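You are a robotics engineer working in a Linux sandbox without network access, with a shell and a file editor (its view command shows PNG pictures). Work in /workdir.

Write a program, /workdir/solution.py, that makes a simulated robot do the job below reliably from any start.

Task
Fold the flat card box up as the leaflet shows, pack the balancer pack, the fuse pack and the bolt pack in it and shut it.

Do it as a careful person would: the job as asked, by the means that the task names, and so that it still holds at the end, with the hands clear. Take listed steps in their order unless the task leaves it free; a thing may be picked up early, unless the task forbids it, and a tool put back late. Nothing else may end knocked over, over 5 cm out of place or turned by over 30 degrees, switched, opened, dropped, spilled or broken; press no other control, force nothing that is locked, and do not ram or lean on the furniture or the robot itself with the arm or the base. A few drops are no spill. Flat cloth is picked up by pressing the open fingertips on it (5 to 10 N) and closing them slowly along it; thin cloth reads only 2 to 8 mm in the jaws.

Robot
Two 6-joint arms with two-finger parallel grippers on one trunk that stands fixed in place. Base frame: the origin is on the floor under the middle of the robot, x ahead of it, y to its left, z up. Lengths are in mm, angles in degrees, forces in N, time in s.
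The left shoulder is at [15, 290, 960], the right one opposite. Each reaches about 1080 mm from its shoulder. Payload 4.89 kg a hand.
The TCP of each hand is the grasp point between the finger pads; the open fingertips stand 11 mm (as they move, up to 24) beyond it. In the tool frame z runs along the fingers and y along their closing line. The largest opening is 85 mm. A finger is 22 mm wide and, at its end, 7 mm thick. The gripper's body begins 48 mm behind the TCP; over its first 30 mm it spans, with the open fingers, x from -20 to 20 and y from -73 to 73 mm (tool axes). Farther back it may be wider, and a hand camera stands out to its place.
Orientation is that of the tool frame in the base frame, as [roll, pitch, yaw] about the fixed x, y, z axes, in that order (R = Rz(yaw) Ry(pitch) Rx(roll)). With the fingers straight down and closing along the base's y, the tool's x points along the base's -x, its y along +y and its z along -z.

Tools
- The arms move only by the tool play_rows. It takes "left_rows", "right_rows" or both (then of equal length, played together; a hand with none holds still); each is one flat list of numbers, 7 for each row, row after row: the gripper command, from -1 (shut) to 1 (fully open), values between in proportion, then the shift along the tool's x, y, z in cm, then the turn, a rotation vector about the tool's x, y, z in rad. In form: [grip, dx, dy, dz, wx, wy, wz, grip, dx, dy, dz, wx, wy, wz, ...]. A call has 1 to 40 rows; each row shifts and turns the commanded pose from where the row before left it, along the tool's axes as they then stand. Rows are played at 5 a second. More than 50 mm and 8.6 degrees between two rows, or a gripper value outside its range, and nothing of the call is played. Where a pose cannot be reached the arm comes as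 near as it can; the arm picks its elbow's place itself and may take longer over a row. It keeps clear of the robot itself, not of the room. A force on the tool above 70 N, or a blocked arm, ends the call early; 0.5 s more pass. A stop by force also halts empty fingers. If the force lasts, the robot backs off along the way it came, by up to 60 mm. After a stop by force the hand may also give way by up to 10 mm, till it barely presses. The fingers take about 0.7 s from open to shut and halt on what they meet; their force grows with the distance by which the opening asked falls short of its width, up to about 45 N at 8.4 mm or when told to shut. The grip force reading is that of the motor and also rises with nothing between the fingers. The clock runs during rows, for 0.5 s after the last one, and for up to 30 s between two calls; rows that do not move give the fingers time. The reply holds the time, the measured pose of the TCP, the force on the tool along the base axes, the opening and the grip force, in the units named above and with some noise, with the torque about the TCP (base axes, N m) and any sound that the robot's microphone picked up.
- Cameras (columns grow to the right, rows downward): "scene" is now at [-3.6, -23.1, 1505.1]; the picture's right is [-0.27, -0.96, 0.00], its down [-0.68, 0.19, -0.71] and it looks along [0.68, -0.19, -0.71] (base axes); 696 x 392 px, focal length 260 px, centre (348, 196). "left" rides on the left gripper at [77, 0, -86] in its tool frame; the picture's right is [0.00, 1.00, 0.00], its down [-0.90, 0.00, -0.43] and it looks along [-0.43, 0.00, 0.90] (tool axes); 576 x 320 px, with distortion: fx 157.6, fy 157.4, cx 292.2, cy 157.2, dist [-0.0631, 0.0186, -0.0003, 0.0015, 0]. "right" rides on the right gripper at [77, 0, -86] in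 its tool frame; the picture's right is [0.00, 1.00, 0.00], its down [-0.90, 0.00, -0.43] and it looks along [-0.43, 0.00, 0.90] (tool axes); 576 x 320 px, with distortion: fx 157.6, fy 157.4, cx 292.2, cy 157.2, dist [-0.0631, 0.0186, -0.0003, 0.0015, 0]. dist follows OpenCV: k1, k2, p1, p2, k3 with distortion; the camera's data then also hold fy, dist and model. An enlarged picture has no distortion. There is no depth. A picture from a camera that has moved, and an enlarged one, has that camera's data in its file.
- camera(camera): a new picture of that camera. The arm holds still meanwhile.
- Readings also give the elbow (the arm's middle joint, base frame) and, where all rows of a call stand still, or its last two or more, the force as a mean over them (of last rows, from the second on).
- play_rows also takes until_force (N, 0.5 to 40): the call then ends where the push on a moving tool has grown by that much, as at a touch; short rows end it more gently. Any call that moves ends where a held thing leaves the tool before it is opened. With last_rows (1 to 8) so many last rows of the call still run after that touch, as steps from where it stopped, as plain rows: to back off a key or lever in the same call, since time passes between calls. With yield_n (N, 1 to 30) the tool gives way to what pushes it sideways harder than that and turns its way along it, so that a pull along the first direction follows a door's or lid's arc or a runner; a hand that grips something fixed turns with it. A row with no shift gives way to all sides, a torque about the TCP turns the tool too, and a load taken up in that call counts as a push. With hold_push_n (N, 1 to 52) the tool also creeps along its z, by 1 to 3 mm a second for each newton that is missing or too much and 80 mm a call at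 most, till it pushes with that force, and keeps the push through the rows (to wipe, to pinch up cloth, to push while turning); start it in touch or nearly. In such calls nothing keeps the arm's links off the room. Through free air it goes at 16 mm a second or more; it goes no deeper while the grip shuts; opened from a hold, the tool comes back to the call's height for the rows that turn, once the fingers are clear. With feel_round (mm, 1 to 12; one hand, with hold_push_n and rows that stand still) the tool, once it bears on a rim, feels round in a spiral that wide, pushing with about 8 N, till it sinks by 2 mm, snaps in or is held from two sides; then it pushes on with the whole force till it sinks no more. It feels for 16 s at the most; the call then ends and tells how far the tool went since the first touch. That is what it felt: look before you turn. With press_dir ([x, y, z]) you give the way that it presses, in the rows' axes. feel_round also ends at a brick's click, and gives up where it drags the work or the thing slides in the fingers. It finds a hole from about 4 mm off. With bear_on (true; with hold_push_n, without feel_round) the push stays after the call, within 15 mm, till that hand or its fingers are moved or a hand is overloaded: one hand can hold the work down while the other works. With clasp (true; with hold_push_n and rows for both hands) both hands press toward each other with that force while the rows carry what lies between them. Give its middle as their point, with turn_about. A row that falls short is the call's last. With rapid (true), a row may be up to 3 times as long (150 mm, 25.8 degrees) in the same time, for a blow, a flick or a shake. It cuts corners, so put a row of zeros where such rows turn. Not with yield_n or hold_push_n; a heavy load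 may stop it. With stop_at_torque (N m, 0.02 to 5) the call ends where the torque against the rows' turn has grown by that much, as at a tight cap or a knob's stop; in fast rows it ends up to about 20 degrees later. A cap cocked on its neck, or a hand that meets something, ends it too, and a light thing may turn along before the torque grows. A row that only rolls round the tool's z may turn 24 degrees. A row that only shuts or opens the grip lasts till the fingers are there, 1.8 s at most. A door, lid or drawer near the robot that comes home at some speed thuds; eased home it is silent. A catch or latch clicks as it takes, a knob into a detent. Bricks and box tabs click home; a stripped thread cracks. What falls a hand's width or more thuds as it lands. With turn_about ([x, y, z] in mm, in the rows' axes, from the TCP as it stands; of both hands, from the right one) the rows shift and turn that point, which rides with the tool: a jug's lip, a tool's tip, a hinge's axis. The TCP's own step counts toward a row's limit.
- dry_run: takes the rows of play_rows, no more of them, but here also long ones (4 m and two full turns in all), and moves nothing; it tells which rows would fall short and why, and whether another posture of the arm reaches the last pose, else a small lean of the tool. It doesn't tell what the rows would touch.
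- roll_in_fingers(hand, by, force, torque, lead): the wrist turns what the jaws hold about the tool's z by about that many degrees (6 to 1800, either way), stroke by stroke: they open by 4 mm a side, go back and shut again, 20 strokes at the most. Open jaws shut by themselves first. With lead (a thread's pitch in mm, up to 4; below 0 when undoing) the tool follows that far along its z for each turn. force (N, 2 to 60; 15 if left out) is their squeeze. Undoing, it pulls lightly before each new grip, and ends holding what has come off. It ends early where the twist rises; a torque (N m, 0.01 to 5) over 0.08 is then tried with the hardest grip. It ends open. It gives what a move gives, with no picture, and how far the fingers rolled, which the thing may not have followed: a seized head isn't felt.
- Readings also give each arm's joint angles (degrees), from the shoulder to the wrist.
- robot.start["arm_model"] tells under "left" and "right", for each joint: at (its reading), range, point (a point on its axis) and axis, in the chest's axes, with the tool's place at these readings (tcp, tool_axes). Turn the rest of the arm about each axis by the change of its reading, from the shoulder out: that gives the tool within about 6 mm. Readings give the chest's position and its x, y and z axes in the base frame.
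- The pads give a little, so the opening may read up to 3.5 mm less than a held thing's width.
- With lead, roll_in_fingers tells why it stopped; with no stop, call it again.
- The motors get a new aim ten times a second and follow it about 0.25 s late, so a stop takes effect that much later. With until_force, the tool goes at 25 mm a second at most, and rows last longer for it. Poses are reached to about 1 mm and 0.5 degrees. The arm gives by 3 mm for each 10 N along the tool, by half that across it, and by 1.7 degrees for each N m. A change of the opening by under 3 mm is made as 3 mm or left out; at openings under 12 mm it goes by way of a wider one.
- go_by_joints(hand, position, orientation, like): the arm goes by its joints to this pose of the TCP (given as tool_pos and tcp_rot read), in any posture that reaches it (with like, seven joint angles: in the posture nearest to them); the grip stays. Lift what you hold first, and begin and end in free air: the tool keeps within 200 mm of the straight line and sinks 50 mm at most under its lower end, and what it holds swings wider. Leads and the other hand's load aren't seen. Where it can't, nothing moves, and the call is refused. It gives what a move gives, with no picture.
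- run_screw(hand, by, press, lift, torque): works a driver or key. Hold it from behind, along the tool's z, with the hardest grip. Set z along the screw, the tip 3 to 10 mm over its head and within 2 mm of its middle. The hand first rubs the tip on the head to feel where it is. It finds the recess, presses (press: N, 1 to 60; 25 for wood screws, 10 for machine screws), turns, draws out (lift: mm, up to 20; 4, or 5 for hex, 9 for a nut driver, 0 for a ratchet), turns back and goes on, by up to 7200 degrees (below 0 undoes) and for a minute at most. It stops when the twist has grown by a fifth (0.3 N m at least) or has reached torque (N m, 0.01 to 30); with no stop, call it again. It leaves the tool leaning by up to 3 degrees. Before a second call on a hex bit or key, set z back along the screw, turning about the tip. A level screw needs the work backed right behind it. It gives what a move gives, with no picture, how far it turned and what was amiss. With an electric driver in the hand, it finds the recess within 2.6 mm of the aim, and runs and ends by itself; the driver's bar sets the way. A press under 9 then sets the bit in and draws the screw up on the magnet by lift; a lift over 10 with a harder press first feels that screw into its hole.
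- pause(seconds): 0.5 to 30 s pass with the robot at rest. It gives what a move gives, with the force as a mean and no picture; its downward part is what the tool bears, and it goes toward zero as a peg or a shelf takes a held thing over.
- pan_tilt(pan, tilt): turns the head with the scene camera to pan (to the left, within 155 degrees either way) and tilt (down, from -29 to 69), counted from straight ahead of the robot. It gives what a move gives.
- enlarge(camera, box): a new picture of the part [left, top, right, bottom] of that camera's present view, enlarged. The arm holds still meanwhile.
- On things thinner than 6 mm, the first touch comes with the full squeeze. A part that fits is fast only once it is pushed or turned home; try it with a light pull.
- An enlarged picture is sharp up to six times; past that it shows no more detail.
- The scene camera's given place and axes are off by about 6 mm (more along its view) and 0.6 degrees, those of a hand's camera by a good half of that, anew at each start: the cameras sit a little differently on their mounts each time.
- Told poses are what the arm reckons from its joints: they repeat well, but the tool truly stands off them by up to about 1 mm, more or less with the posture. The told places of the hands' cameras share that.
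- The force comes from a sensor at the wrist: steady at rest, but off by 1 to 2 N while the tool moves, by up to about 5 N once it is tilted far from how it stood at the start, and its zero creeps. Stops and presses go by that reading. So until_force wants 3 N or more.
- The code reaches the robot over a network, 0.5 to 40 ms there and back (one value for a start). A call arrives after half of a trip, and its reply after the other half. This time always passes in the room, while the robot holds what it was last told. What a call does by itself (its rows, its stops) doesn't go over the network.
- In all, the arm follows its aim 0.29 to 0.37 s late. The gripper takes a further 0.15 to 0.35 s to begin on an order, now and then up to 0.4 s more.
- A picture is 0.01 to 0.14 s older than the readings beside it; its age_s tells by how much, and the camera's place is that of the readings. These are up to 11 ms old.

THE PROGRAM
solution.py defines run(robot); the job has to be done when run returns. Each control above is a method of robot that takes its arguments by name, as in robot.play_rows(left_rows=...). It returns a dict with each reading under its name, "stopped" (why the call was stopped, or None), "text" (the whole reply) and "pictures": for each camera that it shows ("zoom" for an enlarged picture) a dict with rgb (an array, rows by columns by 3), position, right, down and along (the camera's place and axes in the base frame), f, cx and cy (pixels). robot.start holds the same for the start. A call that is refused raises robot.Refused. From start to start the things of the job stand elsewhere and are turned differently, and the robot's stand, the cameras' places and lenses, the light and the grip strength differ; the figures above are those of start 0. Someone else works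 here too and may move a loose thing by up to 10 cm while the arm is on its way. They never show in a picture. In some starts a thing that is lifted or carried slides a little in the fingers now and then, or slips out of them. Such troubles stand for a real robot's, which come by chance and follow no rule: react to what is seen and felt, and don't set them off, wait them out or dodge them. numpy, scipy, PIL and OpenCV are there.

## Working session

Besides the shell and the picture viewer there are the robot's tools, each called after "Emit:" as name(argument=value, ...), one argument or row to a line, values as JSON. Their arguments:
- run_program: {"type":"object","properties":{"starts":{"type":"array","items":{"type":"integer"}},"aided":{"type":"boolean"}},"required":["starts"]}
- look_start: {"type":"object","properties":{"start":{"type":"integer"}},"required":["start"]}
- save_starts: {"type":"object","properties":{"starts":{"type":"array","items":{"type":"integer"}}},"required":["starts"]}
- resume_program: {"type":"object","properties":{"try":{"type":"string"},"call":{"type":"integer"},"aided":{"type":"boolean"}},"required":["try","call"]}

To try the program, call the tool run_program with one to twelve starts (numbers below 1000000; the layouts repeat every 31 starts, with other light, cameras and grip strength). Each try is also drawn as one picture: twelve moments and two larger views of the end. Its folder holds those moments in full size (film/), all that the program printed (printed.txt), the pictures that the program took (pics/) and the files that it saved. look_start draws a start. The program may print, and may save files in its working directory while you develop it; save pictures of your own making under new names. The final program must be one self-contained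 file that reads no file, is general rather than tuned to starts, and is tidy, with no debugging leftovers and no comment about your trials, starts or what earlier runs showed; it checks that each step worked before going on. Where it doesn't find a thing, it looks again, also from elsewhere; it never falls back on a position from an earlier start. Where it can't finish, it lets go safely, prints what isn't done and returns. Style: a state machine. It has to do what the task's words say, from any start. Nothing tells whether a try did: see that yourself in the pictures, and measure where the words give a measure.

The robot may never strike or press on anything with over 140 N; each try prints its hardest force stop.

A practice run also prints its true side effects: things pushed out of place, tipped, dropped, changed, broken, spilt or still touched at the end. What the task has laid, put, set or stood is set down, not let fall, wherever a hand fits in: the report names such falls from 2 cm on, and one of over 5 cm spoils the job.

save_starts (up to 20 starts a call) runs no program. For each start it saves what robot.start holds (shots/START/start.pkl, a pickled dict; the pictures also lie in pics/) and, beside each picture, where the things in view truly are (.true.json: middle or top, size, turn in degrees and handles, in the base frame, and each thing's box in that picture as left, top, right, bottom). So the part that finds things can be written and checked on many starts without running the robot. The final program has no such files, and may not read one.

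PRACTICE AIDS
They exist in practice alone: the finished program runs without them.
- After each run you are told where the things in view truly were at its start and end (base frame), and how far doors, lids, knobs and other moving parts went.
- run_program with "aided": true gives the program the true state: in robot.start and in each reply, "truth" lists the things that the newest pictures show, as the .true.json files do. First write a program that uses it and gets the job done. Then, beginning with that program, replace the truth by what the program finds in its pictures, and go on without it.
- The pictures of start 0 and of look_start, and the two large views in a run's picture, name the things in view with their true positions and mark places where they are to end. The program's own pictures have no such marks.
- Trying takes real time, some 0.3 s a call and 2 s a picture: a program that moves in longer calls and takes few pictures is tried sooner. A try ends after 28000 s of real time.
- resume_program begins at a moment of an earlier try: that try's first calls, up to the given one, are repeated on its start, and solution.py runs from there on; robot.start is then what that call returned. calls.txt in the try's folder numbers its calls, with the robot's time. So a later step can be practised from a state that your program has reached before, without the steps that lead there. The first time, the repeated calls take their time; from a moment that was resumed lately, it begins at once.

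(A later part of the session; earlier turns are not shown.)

```bash
cd /workdir && cat src/1_base.py src/2_model.py
```

```text
"""Folds the flat card box, packs the three packs in it and shuts it.

Lengths are in mm, angles in degrees, forces in N. The box's own frame has its origin on the
table under the middle of the floor, x toward the robot (once the box is laid out), y toward
the lid and z up.
"""
import math
from collections import Counter, namedtuple
from itertools import islice

import cv2
import numpy as np
from scipy.spatial import ConvexHull
from scipy.spatial.transform import Rotation
from scipy.stats import siegelslopes

X, Y, Z = np.eye(3)


class Trouble(Exception):
    """A step did not work out."""


class Slipped(Trouble):
    """What a hand carried has left it."""


# ---------------------------------------------------------------- geometry

def vec(*values):
    return np.array(values, float)


def unit(v):
    return np.asarray(v, float) / np.linalg.norm(v)


def sin_cos(angle):
    return math.sin(math.radians(angle)), math.cos(math.radians(angle))


def wrap(angle, period=360):
    return (angle + period / 2) % period - period / 2


def turn(axis, angle):
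    x, y, z = unit(axis)
    s, c = sin_cos(angle)
    K = np.array([[0, -z, y], [z, 0, -x], [-y, x, 0]])
    return np.eye(3) + s * K + (1 - c) * K @ K


def tool_axes(along, camera):
    """Orientation with the fingers along one direction and the camera toward another."""
    z = unit(along)
    x = unit(camera - z * (camera @ z))
    return np.c_[x, np.cross(z, x), z]


def leaning(toward_y, toward_x=0, roll=0):
    """Fingers down with the camera toward x, then rolled, and the hand's body leant over."""
    return turn(Y, toward_x) @ turn(X, -toward_y) @ turn(Z, roll) @ tool_axes(-Z, X)


# ---------------------------------------------------------------- the arms

Pose = namedtuple("Pose", "p R grip")

FULL_GRIP = 85
PAD_HALF_WIDTH = 11
PAD_THICKNESS = 6.5
FINGER_FLARE = 28            # how steeply a finger's back spreads from its tip
STRETCH_LIMIT = 803          # shoulder to first wrist joint; the straight arm has 817
ROLL_LIMIT = 166


def tip_reach(grip):
    """How far the fingertips stand beyond the TCP."""
    return math.sqrt(57.5 ** 2 - (grip / 2 - 5.6) ** 2) - 33.2


def lowest_tip(R, grip=0):
    """The point of the fingertips that meets a level top first, in tool axes."""
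    corners = np.array([(x * PAD_HALF_WIDTH, y * (grip / 2 + PAD_THICKNESS), tip_reach(grip))
                        for x in (-1, 1) for y in (-1, 1)])
    height = corners @ R[2]
    return corners[height < height.min() + 0.5].mean(0)


def finger_points(grip):
    """Points along the outer edges of both fingers, in tool axes."""
    tip, half = tip_reach(grip), grip / 2
    lines = [[(11, half + 6.5, tip), (11, half + 6.5, tip - 36)],
             [(11, half, tip), (11, half, tip - 36)],
             [(7, half + 12.5, tip - 7), (7, half + 30, tip - 44), (6, 62, -65)],
             [(19.5, half + 8, tip - 44), (19.5, 20, -90)]]
    quarter = np.concatenate([np.linspace(a, b, 19) for line in lines for a, b in zip(line, line[1:])])
    return np.concatenate([quarter * (x, y, 1) for x in (-1, 1) for y in (-1, 1)])


def hand_points(grip):
    """The fingers, the palm, the wrist, the camera and the box opposite it, in tool axes."""
    rings = [(radius * c, radius * s, z) for radius, z in ((38, -100), (38, -135), (42, -170), (60, -205), (60, -280))
             for s, c in map(sin_cos, range(0, 360, 20))]
    blocks = [(x, y, z) for x in (*range(-57, -35, 6), *range(42, 103, 6)) for y in (-17, 0, 17) for z in (-123, -81)]
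    return np.concatenate([finger_points(grip), rings, blocks])


class Hand:
    """One arm: its readings, where it is aimed and what it can reach."""

    def __init__(self, name, reply):
        self.name = name
        self.side = 1 if name == "left" else -1
        self.shoulder = vec(60, 420 * self.side, 960)
        self.bearing = None
        self.loaded = False
        self.read(reply)
        self.aim = Pose(self.p, self.R, min(self.width, FULL_GRIP))

    def read(self, reply):
        self.p = vec(*reply[self.name + "_tool_pos"])
        self.R = Rotation.from_euler("xyz", reply[self.name + "_tcp_rot"], degrees=True).as_matrix()
        self.force = vec(*reply[self.name + "_ft_force"])
        self.width = reply[self.name + "_gripper_width"]

    def sync(self):
        self.aim = Pose(self.p, self.R, self.aim.grip)

    def shifted(self, shift):
        return self.aim._replace(p=self.aim.p + shift)

    def gripping(self, grip):
        return self.aim._replace(grip=grip)

    def posture(self, p, R):
        """The arm's stretch and the last joint's roll at a pose."""
        wrist = p - 242 * R[:, 2] - self.shoulder
        swing = math.atan2(wrist[1], wrist[0]) + self.side * math.asin(134 / max(134, math.hypot(*wrist[:2])))
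        s, c = math.sin(swing), math.cos(swing)
        ahead = R[0, 2] * c + R[1, 2] * s
        link = unit((-R[2, 2] * c, -R[2, 2] * s, ahead))
        joint = wrist - 100 * link
        stretch = math.hypot(joint[0] * c + joint[1] * s, joint[2])
        return stretch, math.degrees(math.atan2(link @ R[:, 1], -link @ R[:, 0]))

    def reaches(self, pose):
        stretch, roll = self.posture(pose.p, pose.R)
        return stretch < STRETCH_LIMIT + 5 and abs(roll) < ROLL_LIMIT

    def lean_to_reach(self, tip, R, axis):
        """R, turned about the axis as far as it takes to get the fingertips to a point."""
        for angle in range(45):
            leant = turn(axis, angle) @ R
            if self.posture(tip - tip_reach(0) * leant[:, 2], leant)[0] < STRETCH_LIMIT - 5:
                return leant
        raise Trouble(f"the {self.name} hand does not reach the box")

    def sweep(self, start, goal, count=12):
        """Poses along a line; the hand rolls the way round that its last joint allows."""
        def split(R):
            axis = np.cross(-Z, R[:, 2])
            tilt = axis * math.acos(min(1, -R[2, 2])) / max(np.linalg.norm(axis), 1e-9)
            camera = Rotation.from_rotvec(-tilt).apply(R[:, 0])
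            return tilt, math.degrees(math.atan2(camera[1], camera[0]))

        (tilt0, roll0), (tilt1, roll1) = split(start.R), split(goal.R)
        joint = self.posture(start.p, start.R)[1] - self.posture(goal.p, goal.R)[1]
        roll = joint + wrap(roll1 - roll0 - joint)
        tilt1 = turn(Z, -roll) @ tilt1
        return [Pose(start.p + (goal.p - start.p) * t,
                     turn(Z, roll * t) @ Rotation.from_rotvec(tilt0 + (tilt1 - tilt0) * t).as_matrix()
                     @ leaning(0, 0, roll0), goal.grip) for t in np.linspace(0, 1, count + 1)[1:]]


def steps_between(start, goal, step, twist):
    angle = np.degrees(Rotation.from_matrix(start.R.T @ goal.R).magnitude())
    return max(1, math.ceil(max(np.linalg.norm(goal.p - start.p) / step, angle / twist)))


def subdivide(start, way, step, twist):
    poses = []
    for goal in way:
        count = steps_between(start, goal, step, twist)
        spin = Rotation.from_matrix(start.R.T @ goal.R).as_rotvec()
        poses += [Pose(start.p + (goal.p - start.p) * t, start.R @ Rotation.from_rotvec(spin * t).as_matrix(),
                       goal.grip) for t in np.linspace(0, 1, count + 1)[1:]]
        start = goal
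    return poses


class Arms:
    """Turns ways through poses into rows and keeps the hands' readings up to date."""

    def __init__(self, robot):
        self.robot = robot
        self.left, self.right = self.hands = Hand("left", robot.start), Hand("right", robot.start)
        self.clicks = 0

    def play(self, paths, **options):
        """One call of play_rows; gives the reason if it was stopped."""
        for hand, path in paths.items():
            rows = []
            for pose in path:
                rows += [2 * pose.grip / FULL_GRIP - 1, *(hand.aim.R.T @ (pose.p - hand.aim.p) / 10),
                         *Rotation.from_matrix(hand.aim.R.T @ pose.R).as_rotvec()]
                hand.aim = pose
            options[hand.name + "_rows"] = [float(value) for value in rows]
        reply = self.robot.play_rows(**options)
        self.clicks += str(reply.get("heard", "")).count("click")
        for hand in self.hands:
            hand.read(reply)
            if reply["stopped"] or hand not in paths:
                hand.sync()
        if "left the tool" in (reply["stopped"] or "") and any(hand.loaded for hand in paths):
            raise Slipped(reply["stopped"])
        return reply["stopped"]

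    def move(self, ways, step=40, twist=8, still=0):
        """Takes each hand through its poses, then rests there for so many rows."""
        for _ in range(4):
            paths = {hand: subdivide(hand.aim, way, step, twist) for hand, way in ways.items()}
            length = max(map(len, paths.values())) + still
            paths = {hand: path + path[-1:] * (length - len(path)) for hand, path in paths.items()}
            for first in range(0, length, 40):
                stopped = self.play({hand: path[first:first + 40] for hand, path in paths.items()})
                if stopped:
                    break
            else:
                return
            if "left the tool" not in stopped:
                break
            misses = sum(np.linalg.norm([pose.p - hand.p for pose in path[first:first + 40]], axis=1)
                         for hand, path in paths.items())
            ways = {hand: path[first + int(np.argmin(misses)):] for hand, path in paths.items()}
            still = 0
        raise Trouble(stopped)

    def feel(self, hand, pose, force, step=2):
        """Goes slowly toward a pose; tells whether it touched something on the way."""
        return bool(self.play({hand: subdivide(hand.aim, [pose], step, 8)[:40]}, until_force=force))

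    def travel(self, goals, height):
        """Takes hands up to a height, across, and down to their goals."""
        ways = {}
        for hand, goal in goals.items():
            start, end = (pose._replace(p=vec(*pose.p[:2], max(pose.p[2], height))) for pose in (hand.aim, goal))
            ways[hand] = [start, *hand.sweep(start, end, steps_between(start, end, 45, 7.5)), goal]
        self.move(ways, step=46, still=2)
        for hand, goal in goals.items():
            hand.sync()
            if np.linalg.norm(hand.p - goal.p) > 15:
                raise Trouble(f"the {hand.name} hand fell short of its goal")

    def bear(self, hand, force, place):
        """Presses straight down and keeps on pressing while the other hand works."""
        hand.bearing = place
        self.play({hand: [hand.aim] * 3}, hold_push_n=force, bear_on=True, press_dir=list(map(float, -hand.aim.R[2])))
        hand.sync()
        if hand.force[2] < force / 3:
            raise Trouble(f"the {hand.name} hand found nothing to hold down")

    def lift(self, hand, by):
        """Goes straight up, off whatever the hand presses on."""
        hand.sync()
        hand.bearing = None
        self.move({hand: [hand.shifted(Z * by)]}, step=25, still=2)
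        hand.sync()


# ---------------------------------------------------------------- the box and the packs

HALF_CARD = 1.5
SIDE_X, EAR_Y, FRONT_Y, BACK_Y, LID_Y, FLAP_Y, WING_X = 91.4, 70.7, -74.1, 74.2, 129.2, 267.1, 87
RIM = 58                     # height of the rolled front wall


class Panel:
    """A piece of the flat blank. Its outline begins and ends on the crease to its parent."""

    def __init__(self, parent, outline, mirror=(1, 1)):
        self.parent = parent
        self.outline = np.array([(x * mirror[0], y * mirror[1], HALF_CARD) for x, y in outline])
        self.hinge = (self.outline[0] + self.outline[-1]) / 2
        self.along = np.abs(unit(self.outline[0] - self.outline[-1]))
        across = np.cross(Z, self.along)
        self.out = across * np.sign(across @ (self.outline.mean(0) - self.hinge))
        self.axis = np.cross(self.out, Z)
        self.length = ((self.outline - self.hinge) @ self.out).max()
        self.bounds = ConvexHull(self.outline[:, :2]).equations

    def beyond(self, points):
        """How far points of the flat blank's plane lie outside the outline."""
        return (points[:, :2] @ self.bounds[:, :2].T + self.bounds[:, 2]).max(1)


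def mirrored(half):
    return half + [(-x, y) for x, y in reversed(half)]


def lay_out_panels():
    panels = {
        "floor": Panel(None, mirrored([(SIDE_X, FRONT_Y), (SIDE_X, BACK_Y)])),
        "front wall": Panel("floor", mirrored([(93, FRONT_Y), (93, -129.1)])),
        "wall top": Panel("front wall", mirrored([(88.5, -129.1), (88.5, -136.1)])),
        "inner wall": Panel("wall top", mirrored([(88.5, -136.1), (86, -190), (69, -190), (69, -193),
                                                  (33, -193), (33, -190)])),
        "back wall": Panel("floor", mirrored([(92.2, BACK_Y), (92.2, LID_Y)])),
        "lid": Panel("back wall", mirrored([(WING_X, LID_Y), (WING_X, FLAP_Y)])),
        "flap": Panel("lid", mirrored([(82, FLAP_Y), (70, 313)])),
    }
    side = [(SIDE_X, -EAR_Y), (146.4, -EAR_Y), (146.4, EAR_Y), (SIDE_X, EAR_Y)]
    ear = [(95, EAR_Y), (95, 130.7), (135, 130.7), (145, 110.7), (145, EAR_Y)]
    wing = [(WING_X, 133), (103, 140.5), (116.3, 153.6), (125.5, 168.7), (134, 186), (134, 243), (WING_X, 260)]
    for sign, where in ((1, "near"), (-1, "far")):
        panels[f"{where} side"] = Panel("floor", side, (sign, 1))
        panels[f"{where} back ear"] = Panel(f"{where} side", ear, (sign, 1))
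        panels[f"{where} front ear"] = Panel(f"{where} side", ear, (sign, -1))
        panels[f"{where} wing"] = Panel("lid", wing, (sign, 1))
    return panels


PANELS = lay_out_panels()


class Thing:
    """Something that rests on the table: the middle of its foot and its turn."""

    def __init__(self, origin, yaw):
        self.origin, self.yaw = np.array(origin, float), yaw

    @property
    def axes(self):
        return turn(Z, self.yaw)

    def to_base(self, points):
        return self.origin + np.asarray(points, float) @ self.axes.T

    def to_own(self, points):
        return (points - self.origin) @ self.axes

    def corners(self):
        return np.concatenate(self.shapes())


class Box(Thing):
    """The box with the angle of each crease: 0 is flat and 90 is folded."""

    def __init__(self, origin, yaw, angles=None):
        super().__init__(origin, yaw)
        self.angles = dict(angles or dict.fromkeys(PANELS, 0.0))

    def placed(self, origin, yaw):
        return Box(origin, yaw, self.angles)

    def bent(self, angles):
        return Box(self.origin, self.yaw, {**self.angles, **angles})

    def frames(self):
        """For each panel, the turn and shift that take the flat blank's points to the base frame."""
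        frames = {"floor": (self.axes, self.origin)}
        for name, panel in PANELS.items():
            if panel.parent:
                R, shift = frames[panel.parent]
                fold = turn(panel.axis, self.angles[name])
                frames[name] = R @ fold, shift + R @ (panel.hinge - fold @ panel.hinge)
        return frames

    def shapes(self):
        return [PANELS[name].outline @ R.T + shift for name, (R, shift) in self.frames().items()]

    def clearance(self, points):
        """About how near the nearest of these points comes to the card."""
        gaps = []
        for name, (R, shift) in self.frames().items():
            flat = (points - shift) @ R
            gaps.append(np.maximum(PANELS[name].beyond(flat), np.abs(flat[:, 2] - HALF_CARD) - HALF_CARD).min())
        return min(gaps)

    def pose(self, point, R, tool_point, grip=0):
        """The pose that puts a point of the tool on a point of the box; R is in the box's axes."""
        return Pose(self.to_base(point - R @ tool_point), self.axes @ R, grip)

    def touching(self, name, out, along, R, gap=0, grip=0, finger=0):
        """The pose at which the fingers (or one of them) lie against a panel's outer face."""
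        panel, (fold, shift) = PANELS[name], self.frames()[name]
        axes, hinge, R = fold @ np.c_[panel.out, panel.along, -Z], fold @ panel.hinge + shift, self.axes @ R
        points = finger_points(grip)
        points = points[points[:, 1] * finger >= 0]
        p = hinge + axes @ vec(out, along, 0) - R @ vec(0, finger * grip / 2, tip_reach(grip))
        local = (p + points @ R.T - hinge) @ axes
        half_width = ((panel.outline - panel.hinge) @ panel.along).max() + HALF_CARD
        facing = (local[:, 0] < panel.length) & (np.abs(local[:, 1]) < half_width)
        return Pose(p + axes[:, 2] * (HALF_CARD + gap - local[facing, 2].min()), R, grip)


PACK_SIZES = {"balancer": (72, 46, 18), "fuse": (56, 34, 17), "bolt": (60, 36, 17)}


class Pack(Thing):
    """A pack, with its size along its own x, y and z as it lies."""

    def __init__(self, name, origin, yaw, size=None):
        super().__init__(origin, yaw)
        self.name, self.size = name, size or PACK_SIZES[name]

    def placed(self, origin, yaw):
        return Pack(self.name, origin, yaw, self.size)

    def shapes(self):
        cube = np.array([(x, y, z) for x in (-0.5, 0, 0.5) for y in (-0.5, 0, 0.5) for z in (0, 1)])
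        return [self.to_base(cube * self.size)]
```

```bash
cd /workdir && cat src/3_vision.py src/4_table.py
```

```text
# ---------------------------------------------------------------- pictures

class Camera:
    """A camera, with how far it sits off its told place (shift and turn, in its own axes)."""

    def __init__(self, robot, name, hand=None):
        self.robot, self.name, self.hand = robot, name, hand
        self.error = np.zeros(6)
        self.spread = vec(3, 3, 4, 0.4, 0.4, 0.4) * (1 if hand else 2)
        self.table_warmth = -0.18
        self.remember(robot.start["pictures"][name])

    def remember(self, picture):
        self.whole = picture
        self.held_at = self.hand and (self.hand.p, self.hand.R)

    def overview(self):
        self.remember(self.robot.camera(camera=self.name)["pictures"][self.name])
        return View(self, self.whole)

    def look_at(self, points, margin):
        """An enlarged picture of these points and a margin round them."""
        points = np.concatenate([points + vec(x, y, 0) * margin for x in (-1, 1) for y in (-1, 1)])
        if self.hand:
            p, R = self.held_at
            points = p + (points - self.hand.p) @ self.hand.R @ R.T
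        whole = View(self, self.whole)
        pixels, size = whole.project(points), vec(*whole.rgb.shape[1::-1])
        low = np.clip(pixels.min(0), 0, size - 40)
        box = [float(value) for value in (*low, *np.clip(pixels.max(0), low + 40, size))]
        return View(self, self.robot.enlarge(camera=self.name, box=box)["pictures"]["zoom"])


class View:
    """A picture together with the geometry of its camera."""

    def __init__(self, camera, picture):
        self.camera, self.picture = camera, picture
        self.rgb = cv2.GaussianBlur(np.asarray(picture["rgb"], np.float32), (0, 0), 0.7)
        self.f = picture["f"]
        self.correct()

    def learn_table_colour(self, points):
        """Takes the table's colour from those of these points on it that show."""
        rgb = self.colours(self.project(points)[None])[0]
        warmth = np.log((rgb[:, 0] + 4) / (rgb[:, 2] + 4))[rgb.max(1) > 70]
        if (warmth < 0.1).sum() > 30:
            self.camera.table_warmth = np.median(warmth[warmth < 0.1])

    def correct(self):
        told = np.c_[self.picture["right"], self.picture["down"], self.picture["along"]]
        self.position = self.picture["position"] + told @ self.camera.error[:3]
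        self.axes = told @ Rotation.from_rotvec(np.radians(self.camera.error[3:])).as_matrix()

    def project(self, points):
        local = (points - self.position) @ self.axes
        centre = vec(self.picture["cx"], self.picture["cy"]) - 0.5
        return centre + self.f * local[..., :2] / np.maximum(local[..., 2:], 1)

    def colours(self, pixels):
        """The colours at a two-dimensional array of pixels; black outside the picture."""
        return cv2.remap(self.rgb, np.clip(pixels, -9, 9999).astype(np.float32), None, cv2.INTER_LINEAR)

    def kinds(self, rgb):
        """Which of these colours belong to the table, the card and each pack."""
        red, green, blue = np.moveaxis(np.log(rgb + 4), -1, 0)
        warm, yellow, lit = red - blue - self.camera.table_warmth, green - (red + blue) / 2, rgb.max(-1) > 62
        return {"lit": lit,
                "table": lit & (warm > -0.25) & (warm < 0.11),
                "card": (rgb[..., 0] > 28) & (warm > 0.55) & (red - green < 0.55) & (yellow < 0.33),
                "balancer": lit & (warm < -0.45),
                "fuse": lit & (yellow > 0.33),
                "bolt": lit & (warm > 0.11) & (warm < 0.52) | (rgb.min(-1) > 245)}


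class Grid:
    """Square cells on the table's top; rows run along x and columns along y."""

    def __init__(self, low, high, z, cell):
        self.low, self.z, self.cell = vec(*low[:2]), z, cell
        x, y = np.meshgrid(np.arange(low[0], high[0], cell), np.arange(low[1], high[1], cell), indexing="ij")
        self.points = np.stack([x, y, np.full(x.shape, z)], -1)
        self.shape = x.shape

    def cells(self, points):
        index = np.clip(np.rint((points[..., :2] - self.low) / self.cell), 0, np.subtract(self.shape, 1)).astype(int)
        return index[..., 0], index[..., 1]

    def cover(self, shapes, eye=None):
        """The cells under convex shapes, or those that the shapes hide from an eye."""
        mask = np.zeros(self.shape, np.uint8)
        for shape in shapes:
            if eye is not None:
                shape = eye + (shape - eye) * (self.z - eye[2]) / np.minimum(shape[:, 2:] - eye[2], -10)
            corners = np.rint((shape[:, 1::-1] - self.low[::-1]) / self.cell * 16).astype(np.int32)
            cv2.fillConvexPoly(mask, cv2.convexHull(corners), 1, shift=4)
        return mask > 0

    def distance(self, mask):
        """Each cell's distance from the nearest marked one."""
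        return cv2.distanceTransform((~mask).astype(np.uint8), cv2.DIST_L2, 5).clip(0, 1e4) * self.cell


def match(view, thing, kind, reach, yaws, cell):
    """Slides and turns a thing's silhouette over the picture; gives the best score (to 1) and place."""
    radius = 1.3 * np.linalg.norm(thing.corners() - thing.origin, axis=1).max() + 20
    grid = Grid(thing.origin[:2] - radius - reach, thing.origin[:2] + radius + reach, thing.origin[2], cell)
    patch = Grid(thing.origin - radius, thing.origin + radius, thing.origin[2], cell)
    kinds = view.kinds(view.colours(view.project(grid.points)))
    speck, lettering = (np.ones((2 * round(size / cell) + 1,) * 2, np.uint8) for size in (1.2, 3))
    own = cv2.morphologyEx(kinds[kind].astype(np.uint8), cv2.MORPH_OPEN, speck)
    own = cv2.morphologyEx(own, cv2.MORPH_CLOSE, lettering)
    evidence = np.where(own, 1, -1.0 * kinds["lit"]).astype(np.float32)
    best = (-1, thing)
    for yaw in yaws:
        inside = patch.cover(thing.placed(thing.origin, yaw).shapes(), view.position)
        ring = (patch.distance(inside) < 6 + 1.5 * cell) & ~inside
        template = (0.6 * inside / inside.sum() - 0.4 * ring / ring.sum()).astype(np.float32)
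        _, score, _, (column, row) = cv2.minMaxLoc(cv2.matchTemplate(evidence, template, cv2.TM_CCORR))
        if score > best[0]:
            best = score, thing.placed(thing.origin + vec(*(vec(row, column) * cell - reach), 0), yaw)
    return best


def find_pack(view, guess, reach):
    """Looks for a pack within reach of a guess, lying on any of its faces; None if it isn't there."""
    length, width, height = PACK_SIZES[guess.name]
    best = 0.6, None
    for size, doubt in (((length, width, height), 0), ((length, height, width), 0.05), ((width, height, length), 0.05)):
        _, pack = match(view, Pack(guess.name, guess.origin, 0, size), guess.name, reach, range(0, 180, 10), 3)
        score, pack = match(view, pack, guess.name, 10, pack.yaw + np.arange(-9, 10, 1.5), 1)
        if score - doubt > best[0]:
            best = score - doubt, pack
        if best[0] > 0.85:
            break
    return best[1]


# ---------------------------------------------------------------- fitting the box's edges

NAMES = list(PANELS)


def sample_outlines():
    """Points along all outlines: place, outward direction, panel, and crease (0 on a cut edge)."""
    samples = []
    for index, panel in enumerate(PANELS.values()):
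        following = np.roll(panel.outline, -1, axis=0)
        winding = np.sign(np.cross(panel.outline, following)[:, 2].sum())
        for a, b in zip(panel.outline, following):
            count = int(np.linalg.norm(b - a) / 5)
            for point in np.linspace(a, b, 2 * count + 1)[1::2]:
                creases = [number for number, other in enumerate(PANELS.values())
                           if other.parent and abs((point - other.hinge) @ other.out) < 0.5
                           and np.linalg.norm(point - other.hinge) < np.linalg.norm(other.outline[0] - other.hinge)]
                samples.append((point, winding * np.cross(unit(b - a), Z), index, max(creases, default=0)))
    return [np.array(column) for column in zip(*samples)]


def hangs_on(name, ancestor):
    return name == ancestor or bool(name) and hangs_on(PANELS[name].parent, ancestor)


EDGE_POINT, EDGE_OUT, EDGE_PANEL, EDGE_CREASE = sample_outlines()
MOVED_BY = {ancestor: np.array([hangs_on(name, ancestor) for name in NAMES])[EDGE_PANEL] for ancestor in NAMES}


class Edges:
    """The edges of a box that a view should show, and how strong the picture's edges are beside them."""

    def __init__(self, view, box, search):
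        frames = box.frames()
        R, shift = (np.array(part)[EDGE_PANEL] for part in zip(*frames.values()))
        middle = np.einsum("nij,nj->ni", R, EDGE_POINT) + shift
        out, normal = np.einsum("nij,nj->ni", R, EDGE_OUT), R[:, :, 2]
        sight = view.position - middle
        distance = np.linalg.norm(sight, axis=1)
        facing = (sight * normal).sum(1) / distance
        to_face = normal * np.sign(facing)[:, None] * HALF_CARD
        to_face = np.where(EDGE_CREASE[:, None] > 0, 0.8 * (to_face + out * HALF_CARD), to_face)
        folded = np.array([box.angles[name] for name in NAMES])[EDGE_CREASE] > 45
        shown = ((EDGE_CREASE == 0) | folded & (facing < -0.25)) & ~self.hidden(view, frames, middle + to_face)
        cut_shown = (EDGE_CREASE == 0) & ((sight * out).sum(1) > 0)

        pixel = view.project(middle + to_face)
        shown &= ((pixel > 4) & (pixel < vec(*view.rgb.shape[1::-1]) - 5)).all(1)
        slope = np.stack([view.project(middle + to_face + axis) - pixel for axis in (X, Y, Z)], -1)
        across = np.einsum("nij,nj->ni", slope, np.cross(normal, out))[:, ::-1] * (1, -1)
        across /= np.maximum(np.linalg.norm(across, axis=1, keepdims=True), 1e-9)
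        scale = np.maximum(view.f / distance, 1.0)
        behind = np.where(cut_shown[:, None], view.project(middle - to_face), pixel)

        self.offsets = np.arange(-search, search + 0.1, 0.5)
        lanes = (across * scale[:, None])[:, None] * np.arange(-search - 1, search + 1.1, 0.5)[:, None]
        strips = [view.colours(line[:, None] + lanes) for line in (pixel, behind)]
        tones = [np.log(strip + 12) for strip in strips]
        strength = sum(np.tanh(np.linalg.norm(tone[:, 3:-1] - tone[:, 1:-3], axis=2) / 0.3) for tone in tones) / 2
        kinds = view.kinds(strips[0])
        near_card = cv2.dilate(kinds["card"].astype(np.uint8), np.ones((1, 25), np.uint8))
        self.index = np.flatnonzero(shown & ((kinds["card"] | kinds["table"]).mean(1) > 0.2))
        self.strength = (strength * near_card[:, 2:-2])[self.index]
        self.points = middle[self.index]
        self.gradient = (np.einsum("ni,nij->nj", across, slope) / scale[:, None])[self.index]

    @staticmethod
    def hidden(view, frames, points):
        hidden = np.zeros(len(points), bool)
        for number, (name, (R, shift)) in enumerate(frames.items()):
            eye, flat = (view.position - shift) @ R - Z * HALF_CARD, (points - shift) @ R - Z * HALF_CARD
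            behind = np.flatnonzero((flat[:, 2] * np.sign(eye[2]) < -2) & (EDGE_PANEL != number))
            hit = eye + (flat[behind] - eye) * eye[2] / (eye[2] - flat[behind, 2:])
            hidden[behind] |= PANELS[name].beyond(hit) < 2
        return hidden

    def misses(self, window):
        """For each point, how far off the likeliest edge lies, and its strength."""
        best = (self.strength * np.exp(-0.5 * (self.offsets / window) ** 2)).argmax(1)
        near = np.abs(self.offsets - self.offsets[best][:, None]) <= 1
        weight = near * self.strength ** 3 + 1e-9 * near
        return (weight @ self.offsets) / weight.sum(1), self.strength[np.arange(len(best)), best]

    def support(self, name="floor"):
        """How well the picture bears out a panel and all that hangs on it, from 0 to 1."""
        found = self.strength[MOVED_BY[name][self.index]][:, np.abs(self.offsets) <= 1]
        return np.minimum(found.max(1, initial=0) / 0.4, 1).sum() / (len(found) + 4)


def scan_angle(views, box, name, low, high):
    """Tries a crease through a range of angles and keeps the one that the pictures bear out best."""
    def merit(angle):
        support = sum(Edges(view, box.bent({name: angle}), 5).support(name) for view in views) / len(views)
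        return support - 0.002 * abs(angle - box.angles[name])

    box.angles[name] = float(max(np.arange(low, high, 130 / (PANELS[name].length + 10)), key=merit))


def fit_box(views, box, loose=(), windows=(6, 4, 2.5, 1.5, 1.5), calibrate=False, height_spread=0.01):
    """Fits the box's place and folded creases, and if asked the cameras' errors, to the pictures' edges."""
    creases = [name for name in NAMES if box.angles[name] or name in loose]
    cameras = list(dict.fromkeys(view.camera for view in views)) if calibrate else []
    spread = np.concatenate([[30, 30, height_spread, 10], [10 if name in loose else 1 for name in creases],
                             *[camera.spread for camera in cameras]])
    moved = np.concatenate([np.zeros(4 + len(creases)), *[camera.error for camera in cameras]])
    for window in windows:
        frames, rows, misses, weights = box.frames(), [], [], []
        for view in views:
            edges = Edges(view, box, max(5, 2 * window))

            def swing(axis, pivot):
                return np.radians((np.cross(axis, edges.points - pivot) * edges.gradient).sum(1))

            columns = [*edges.gradient.T, swing(Z, box.origin)]
            for name in creases:
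                R, shift = frames[name]
                columns.append(swing(R @ PANELS[name].axis, R @ PANELS[name].hinge + shift) * MOVED_BY[name][edges.index])
            for camera in cameras:
                own = -float(camera is view.camera)
                columns += [own * edges.gradient @ axis for axis in view.axes.T]
                columns += [own * swing(axis, view.position) for axis in view.axes.T]
            miss, strength = edges.misses(window)
            rows.append(np.transpose(columns))
            misses.append(miss)
            weights.append(np.clip(strength / 0.4 - 0.3, 0, 1))
        rows, misses, weights = map(np.concatenate, (rows, misses, weights))
        step = np.zeros(len(spread))
        for tolerance in (window, window / 2, window / 3, window / 3):
            weight = weights / (1 + ((misses - rows @ step) / max(tolerance, 0.7)) ** 2)
            step = np.linalg.solve((rows.T * weight) @ rows + np.diag(spread ** -2.0),
                                   (rows.T * weight) @ misses - moved / spread ** 2)
        moved += step
        box.origin, box.yaw = box.origin + step[:3], box.yaw + step[3]
        for name, change in zip(creases, step[4:]):
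            box.angles[name] += change
        for camera, change in zip(cameras, step[4 + len(creases):].reshape(-1, 6)):
            camera.error = camera.error + change
        for view in views:
            view.correct()
    return min(Edges(view, box, 5).support() for view in views)


# ---------------------------------------------------------------- the table and the ways over it

def without_specks(mask, size=3):
    return cv2.morphologyEx(mask.astype(np.uint8), cv2.MORPH_OPEN, np.ones((size, size), np.uint8)) > 0


def table_top(view, grid, box):
    """The cells where the top of the table that the box lies on shows."""
    rgb = view.colours(view.project(grid.points))
    top, by_box = view.kinds(rgb)["table"], grid.distance(grid.cover(box.shapes(), view.position)) < 25
    if (top & by_box).sum() < 30:
        raise Trouble("the table is not to be seen")
    top = without_specks(top & (rgb[..., 2] > 0.6 * np.median(rgb[top & by_box, 2])))
    labels = cv2.connectedComponents((top | by_box).astype(np.uint8))[1]
    return top & (labels == labels[grid.cells(box.origin)])


class Table:
    """The table's front edge and left end, its free top, and the heights of what else stands about."""

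    def __init__(self, view, box, packs):
        self.z = box.origin[2]
        self.grid = grid = Grid(box.origin[:2] - vec(500, 700), box.origin[:2] + vec(500, 800), self.z, 4)
        top, white = table_top(view, grid, box), view.kinds(view.colours(view.project(grid.points)))["bolt"]
        shapes = [shape for thing in (box, *packs) for shape in thing.shapes()]
        covered = grid.distance(grid.cover(shapes, view.position)) < 14
        x, y = grid.points[..., 0], grid.points[..., 1]

        columns = np.flatnonzero(top.sum(0) > 20)
        rows = top.argmax(0)[columns]
        bare = ~covered[rows, columns]
        self.slope, self.front = siegelslopes(x[rows, columns][bare] - 2, y[rows, columns][bare])
        self.left_end = np.median(np.where(top, y, -1e4).max(1)[top.sum(1) > 20])

        depth = x - self.front - self.slope * y
        beside = y > self.left_end - 6
        other = without_specks(~(top | covered | beside & white) & (depth > 15), 5)
        self.heights = other * np.where(beside, 50.0, np.minimum(20 + 3 * grid.cell * other.cumsum(0), 320))
        self.room = np.minimum(grid.distance(other), np.minimum(depth + 10, self.left_end + 22 - y))

    def place(self, box, depth, y):
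        """The box square to the front edge, with the middle of its floor so far behind it."""
        return box.placed(vec(self.front + self.slope * y + depth, y, self.z), 180 - math.degrees(self.slope))

    def within_reach(self):
        """How far to the right the left hand gets along the edge while it stays upright."""
        return 420 - math.sqrt(max(900 ** 2 - self.front ** 2, 0))

    def folding_place(self, box):
        return self.place(box, 56, np.clip(self.within_reach() - 50, self.left_end - 370, self.left_end - 213))

    def lid_place(self, box, depth=54):
        return self.place(box, depth, np.clip(self.within_reach() + 10, self.left_end - 260, self.left_end - 100))

    def packing_place(self, box):
        return self.lid_place(box, 98)


Grasp = namedtuple("Grasp", "hand quarter lean opening")
SQUEEZE = 4
HOVER = 35
LEANS = 0, 8, -8, 15, -15, 25, -25, 34, -35, -45, -52


def grasp_pose(pack, grasp, opening=0, rise=0):
    """The hand on a pack: its camera toward one of the pack's four sides, leaning that way."""
    width = pack.size[1 - grasp.quarter % 2]
    R = turn(Z, pack.yaw + 90 * grasp.quarter) @ leaning(0, grasp.lean)
    height = max(pack.size[2] - 18, 0) + 4.5 + PAD_HALF_WIDTH * abs(sin_cos(grasp.lean)[0])
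    return Pose(pack.origin + Z * (height + rise) - R[:, 2] * tip_reach(width), R, min(width + opening, FULL_GRIP))


class Planner:
    """Finds grasps, places and ways that keep a hand and its load clear of everything; the back ears give a little."""

    def __init__(self, table, box, others):
        self.table, self.others = table, list(others)
        self.box = box.bent({name: min(angle, 87) for name, angle in box.angles.items() if "back ear" in name})
        heights = table.heights.copy()
        for pack in self.others:
            heights[table.grid.cover(pack.shapes())] = pack.origin[2] + pack.size[2] - table.z
        self.heights = cv2.dilate(heights, np.ones((3, 3), np.uint8))

    def clear(self, hand, poses, margin, load=()):
        if not all(hand.reaches(pose) for pose in poses):
            return False
        body = np.array([*hand_points(poses[-1].grip), *load])
        points = np.concatenate([pose.p + body @ pose.R.T for pose in poses])
        above = points[:, 2] - self.table.z - self.heights[self.table.grid.cells(points)]
        return above.min() > margin and self.box.clearance(points) > margin

    def way(self, hand, start, goal, pack=None):
        """The lowest clear way between two poses, with the pack that is held at the start; or None."""
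        load = (pack.corners() - start.p) @ start.R if pack else ()
        nearer = [pose.p + unit(hand.shoulder - pose.p) * 120 + Z * 40 for pose in (start, goal)]
        over_box = [self.box.to_base(point) for point in ((-190, 0, 120), (0, -40, 150), (0, -40, 260))]
        detours = [[], *[[point] for point in nearer + over_box], [nearer[0], over_box[2]], [over_box[2], nearer[1]]]
        for detour in detours:
            for height in (60, 105, 150):
                ends = [pose._replace(p=vec(*pose.p[:2], max(pose.p[2], self.table.z + height))) for pose in (start, goal)]
                corners = np.array([ends[0].p, *detour, ends[1].p])
                gone = np.r_[0, np.linalg.norm(np.diff(corners, axis=0), axis=1).cumsum()]
                count = max(math.ceil(gone[-1] / 20), steps_between(start, goal, 20, 8))
                line = np.transpose([np.interp(np.linspace(0, gone[-1], count + 1)[1:], gone, axis) for axis in corners.T])
                poses = [pose._replace(p=p) for pose, p in zip(hand.sweep(*ends, count), line)]
                if self.clear(hand, poses, 10, load):
                    return [ends[0], *poses]
        return None

    def grasps(self, hands, pack, leans=LEANS, quarters=range(4)):
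        """The grasps that fit a pack, the most upright first."""
        for lean in leans:
            for hand in hands:
                for quarter in sorted(quarters, key=lambda k: abs(wrap(pack.yaw + 90 * k - 180))):
                    for opening in (24, 9):
                        grasp = Grasp(hand, quarter, lean, opening)
                        if self.fits(pack, grasp, opening):
                            yield grasp
                            break

    def fits(self, pack, grasp, opening):
        return self.clear(grasp.hand, [grasp_pose(pack, grasp, opening, rise) for rise in (0, 15, 30, 45)], 1)

    def transfer(self, hands, pack, places):
        """A grasp and one of the places that the pack can be carried to with it; or None."""
        for grasp in self.grasps(hands, pack):
            fitting = (place for place in places if self.fits(place, grasp, 6))
            for place in islice(fitting, 4):
                if self.way(grasp.hand, grasp_pose(pack, grasp), grasp_pose(place, grasp), pack):
                    return grasp, place
        return None

    def free_places(self, hands, pack, keep_off, near):
        """Places on the table, off the marked cells, where a pack can be taken the way that it goes into the box."""
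        grid = self.table.grid
        free = (self.table.room > 25) & ~keep_off
        for other in self.others:
            free &= grid.distance(grid.cover(other.shapes())) > 22
        points = grid.points[::6, ::6][(grid.distance(~free) > min(pack.size[:2]) / 2)[::6, ::6]]
        points = sorted(points, key=lambda point: np.linalg.norm(point - near) + np.linalg.norm(point - pack.origin) / 2)
        places = (pack.placed(point, pack.yaw + change) for point in points[:80] for change in (0, 30, -30, 60, -60, 90))
        quarters = (0, 2) if pack.name == "balancer" else (1, 3)
        handy = (place for place in places
                 if free[grid.cells(place.corners())].all() and any(self.grasps(hands, place, LEANS[:7], quarters)))
        return [place.placed(place.origin, place.yaw + flip) for place in islice(handy, 60) for flip in (0, 180)]
```

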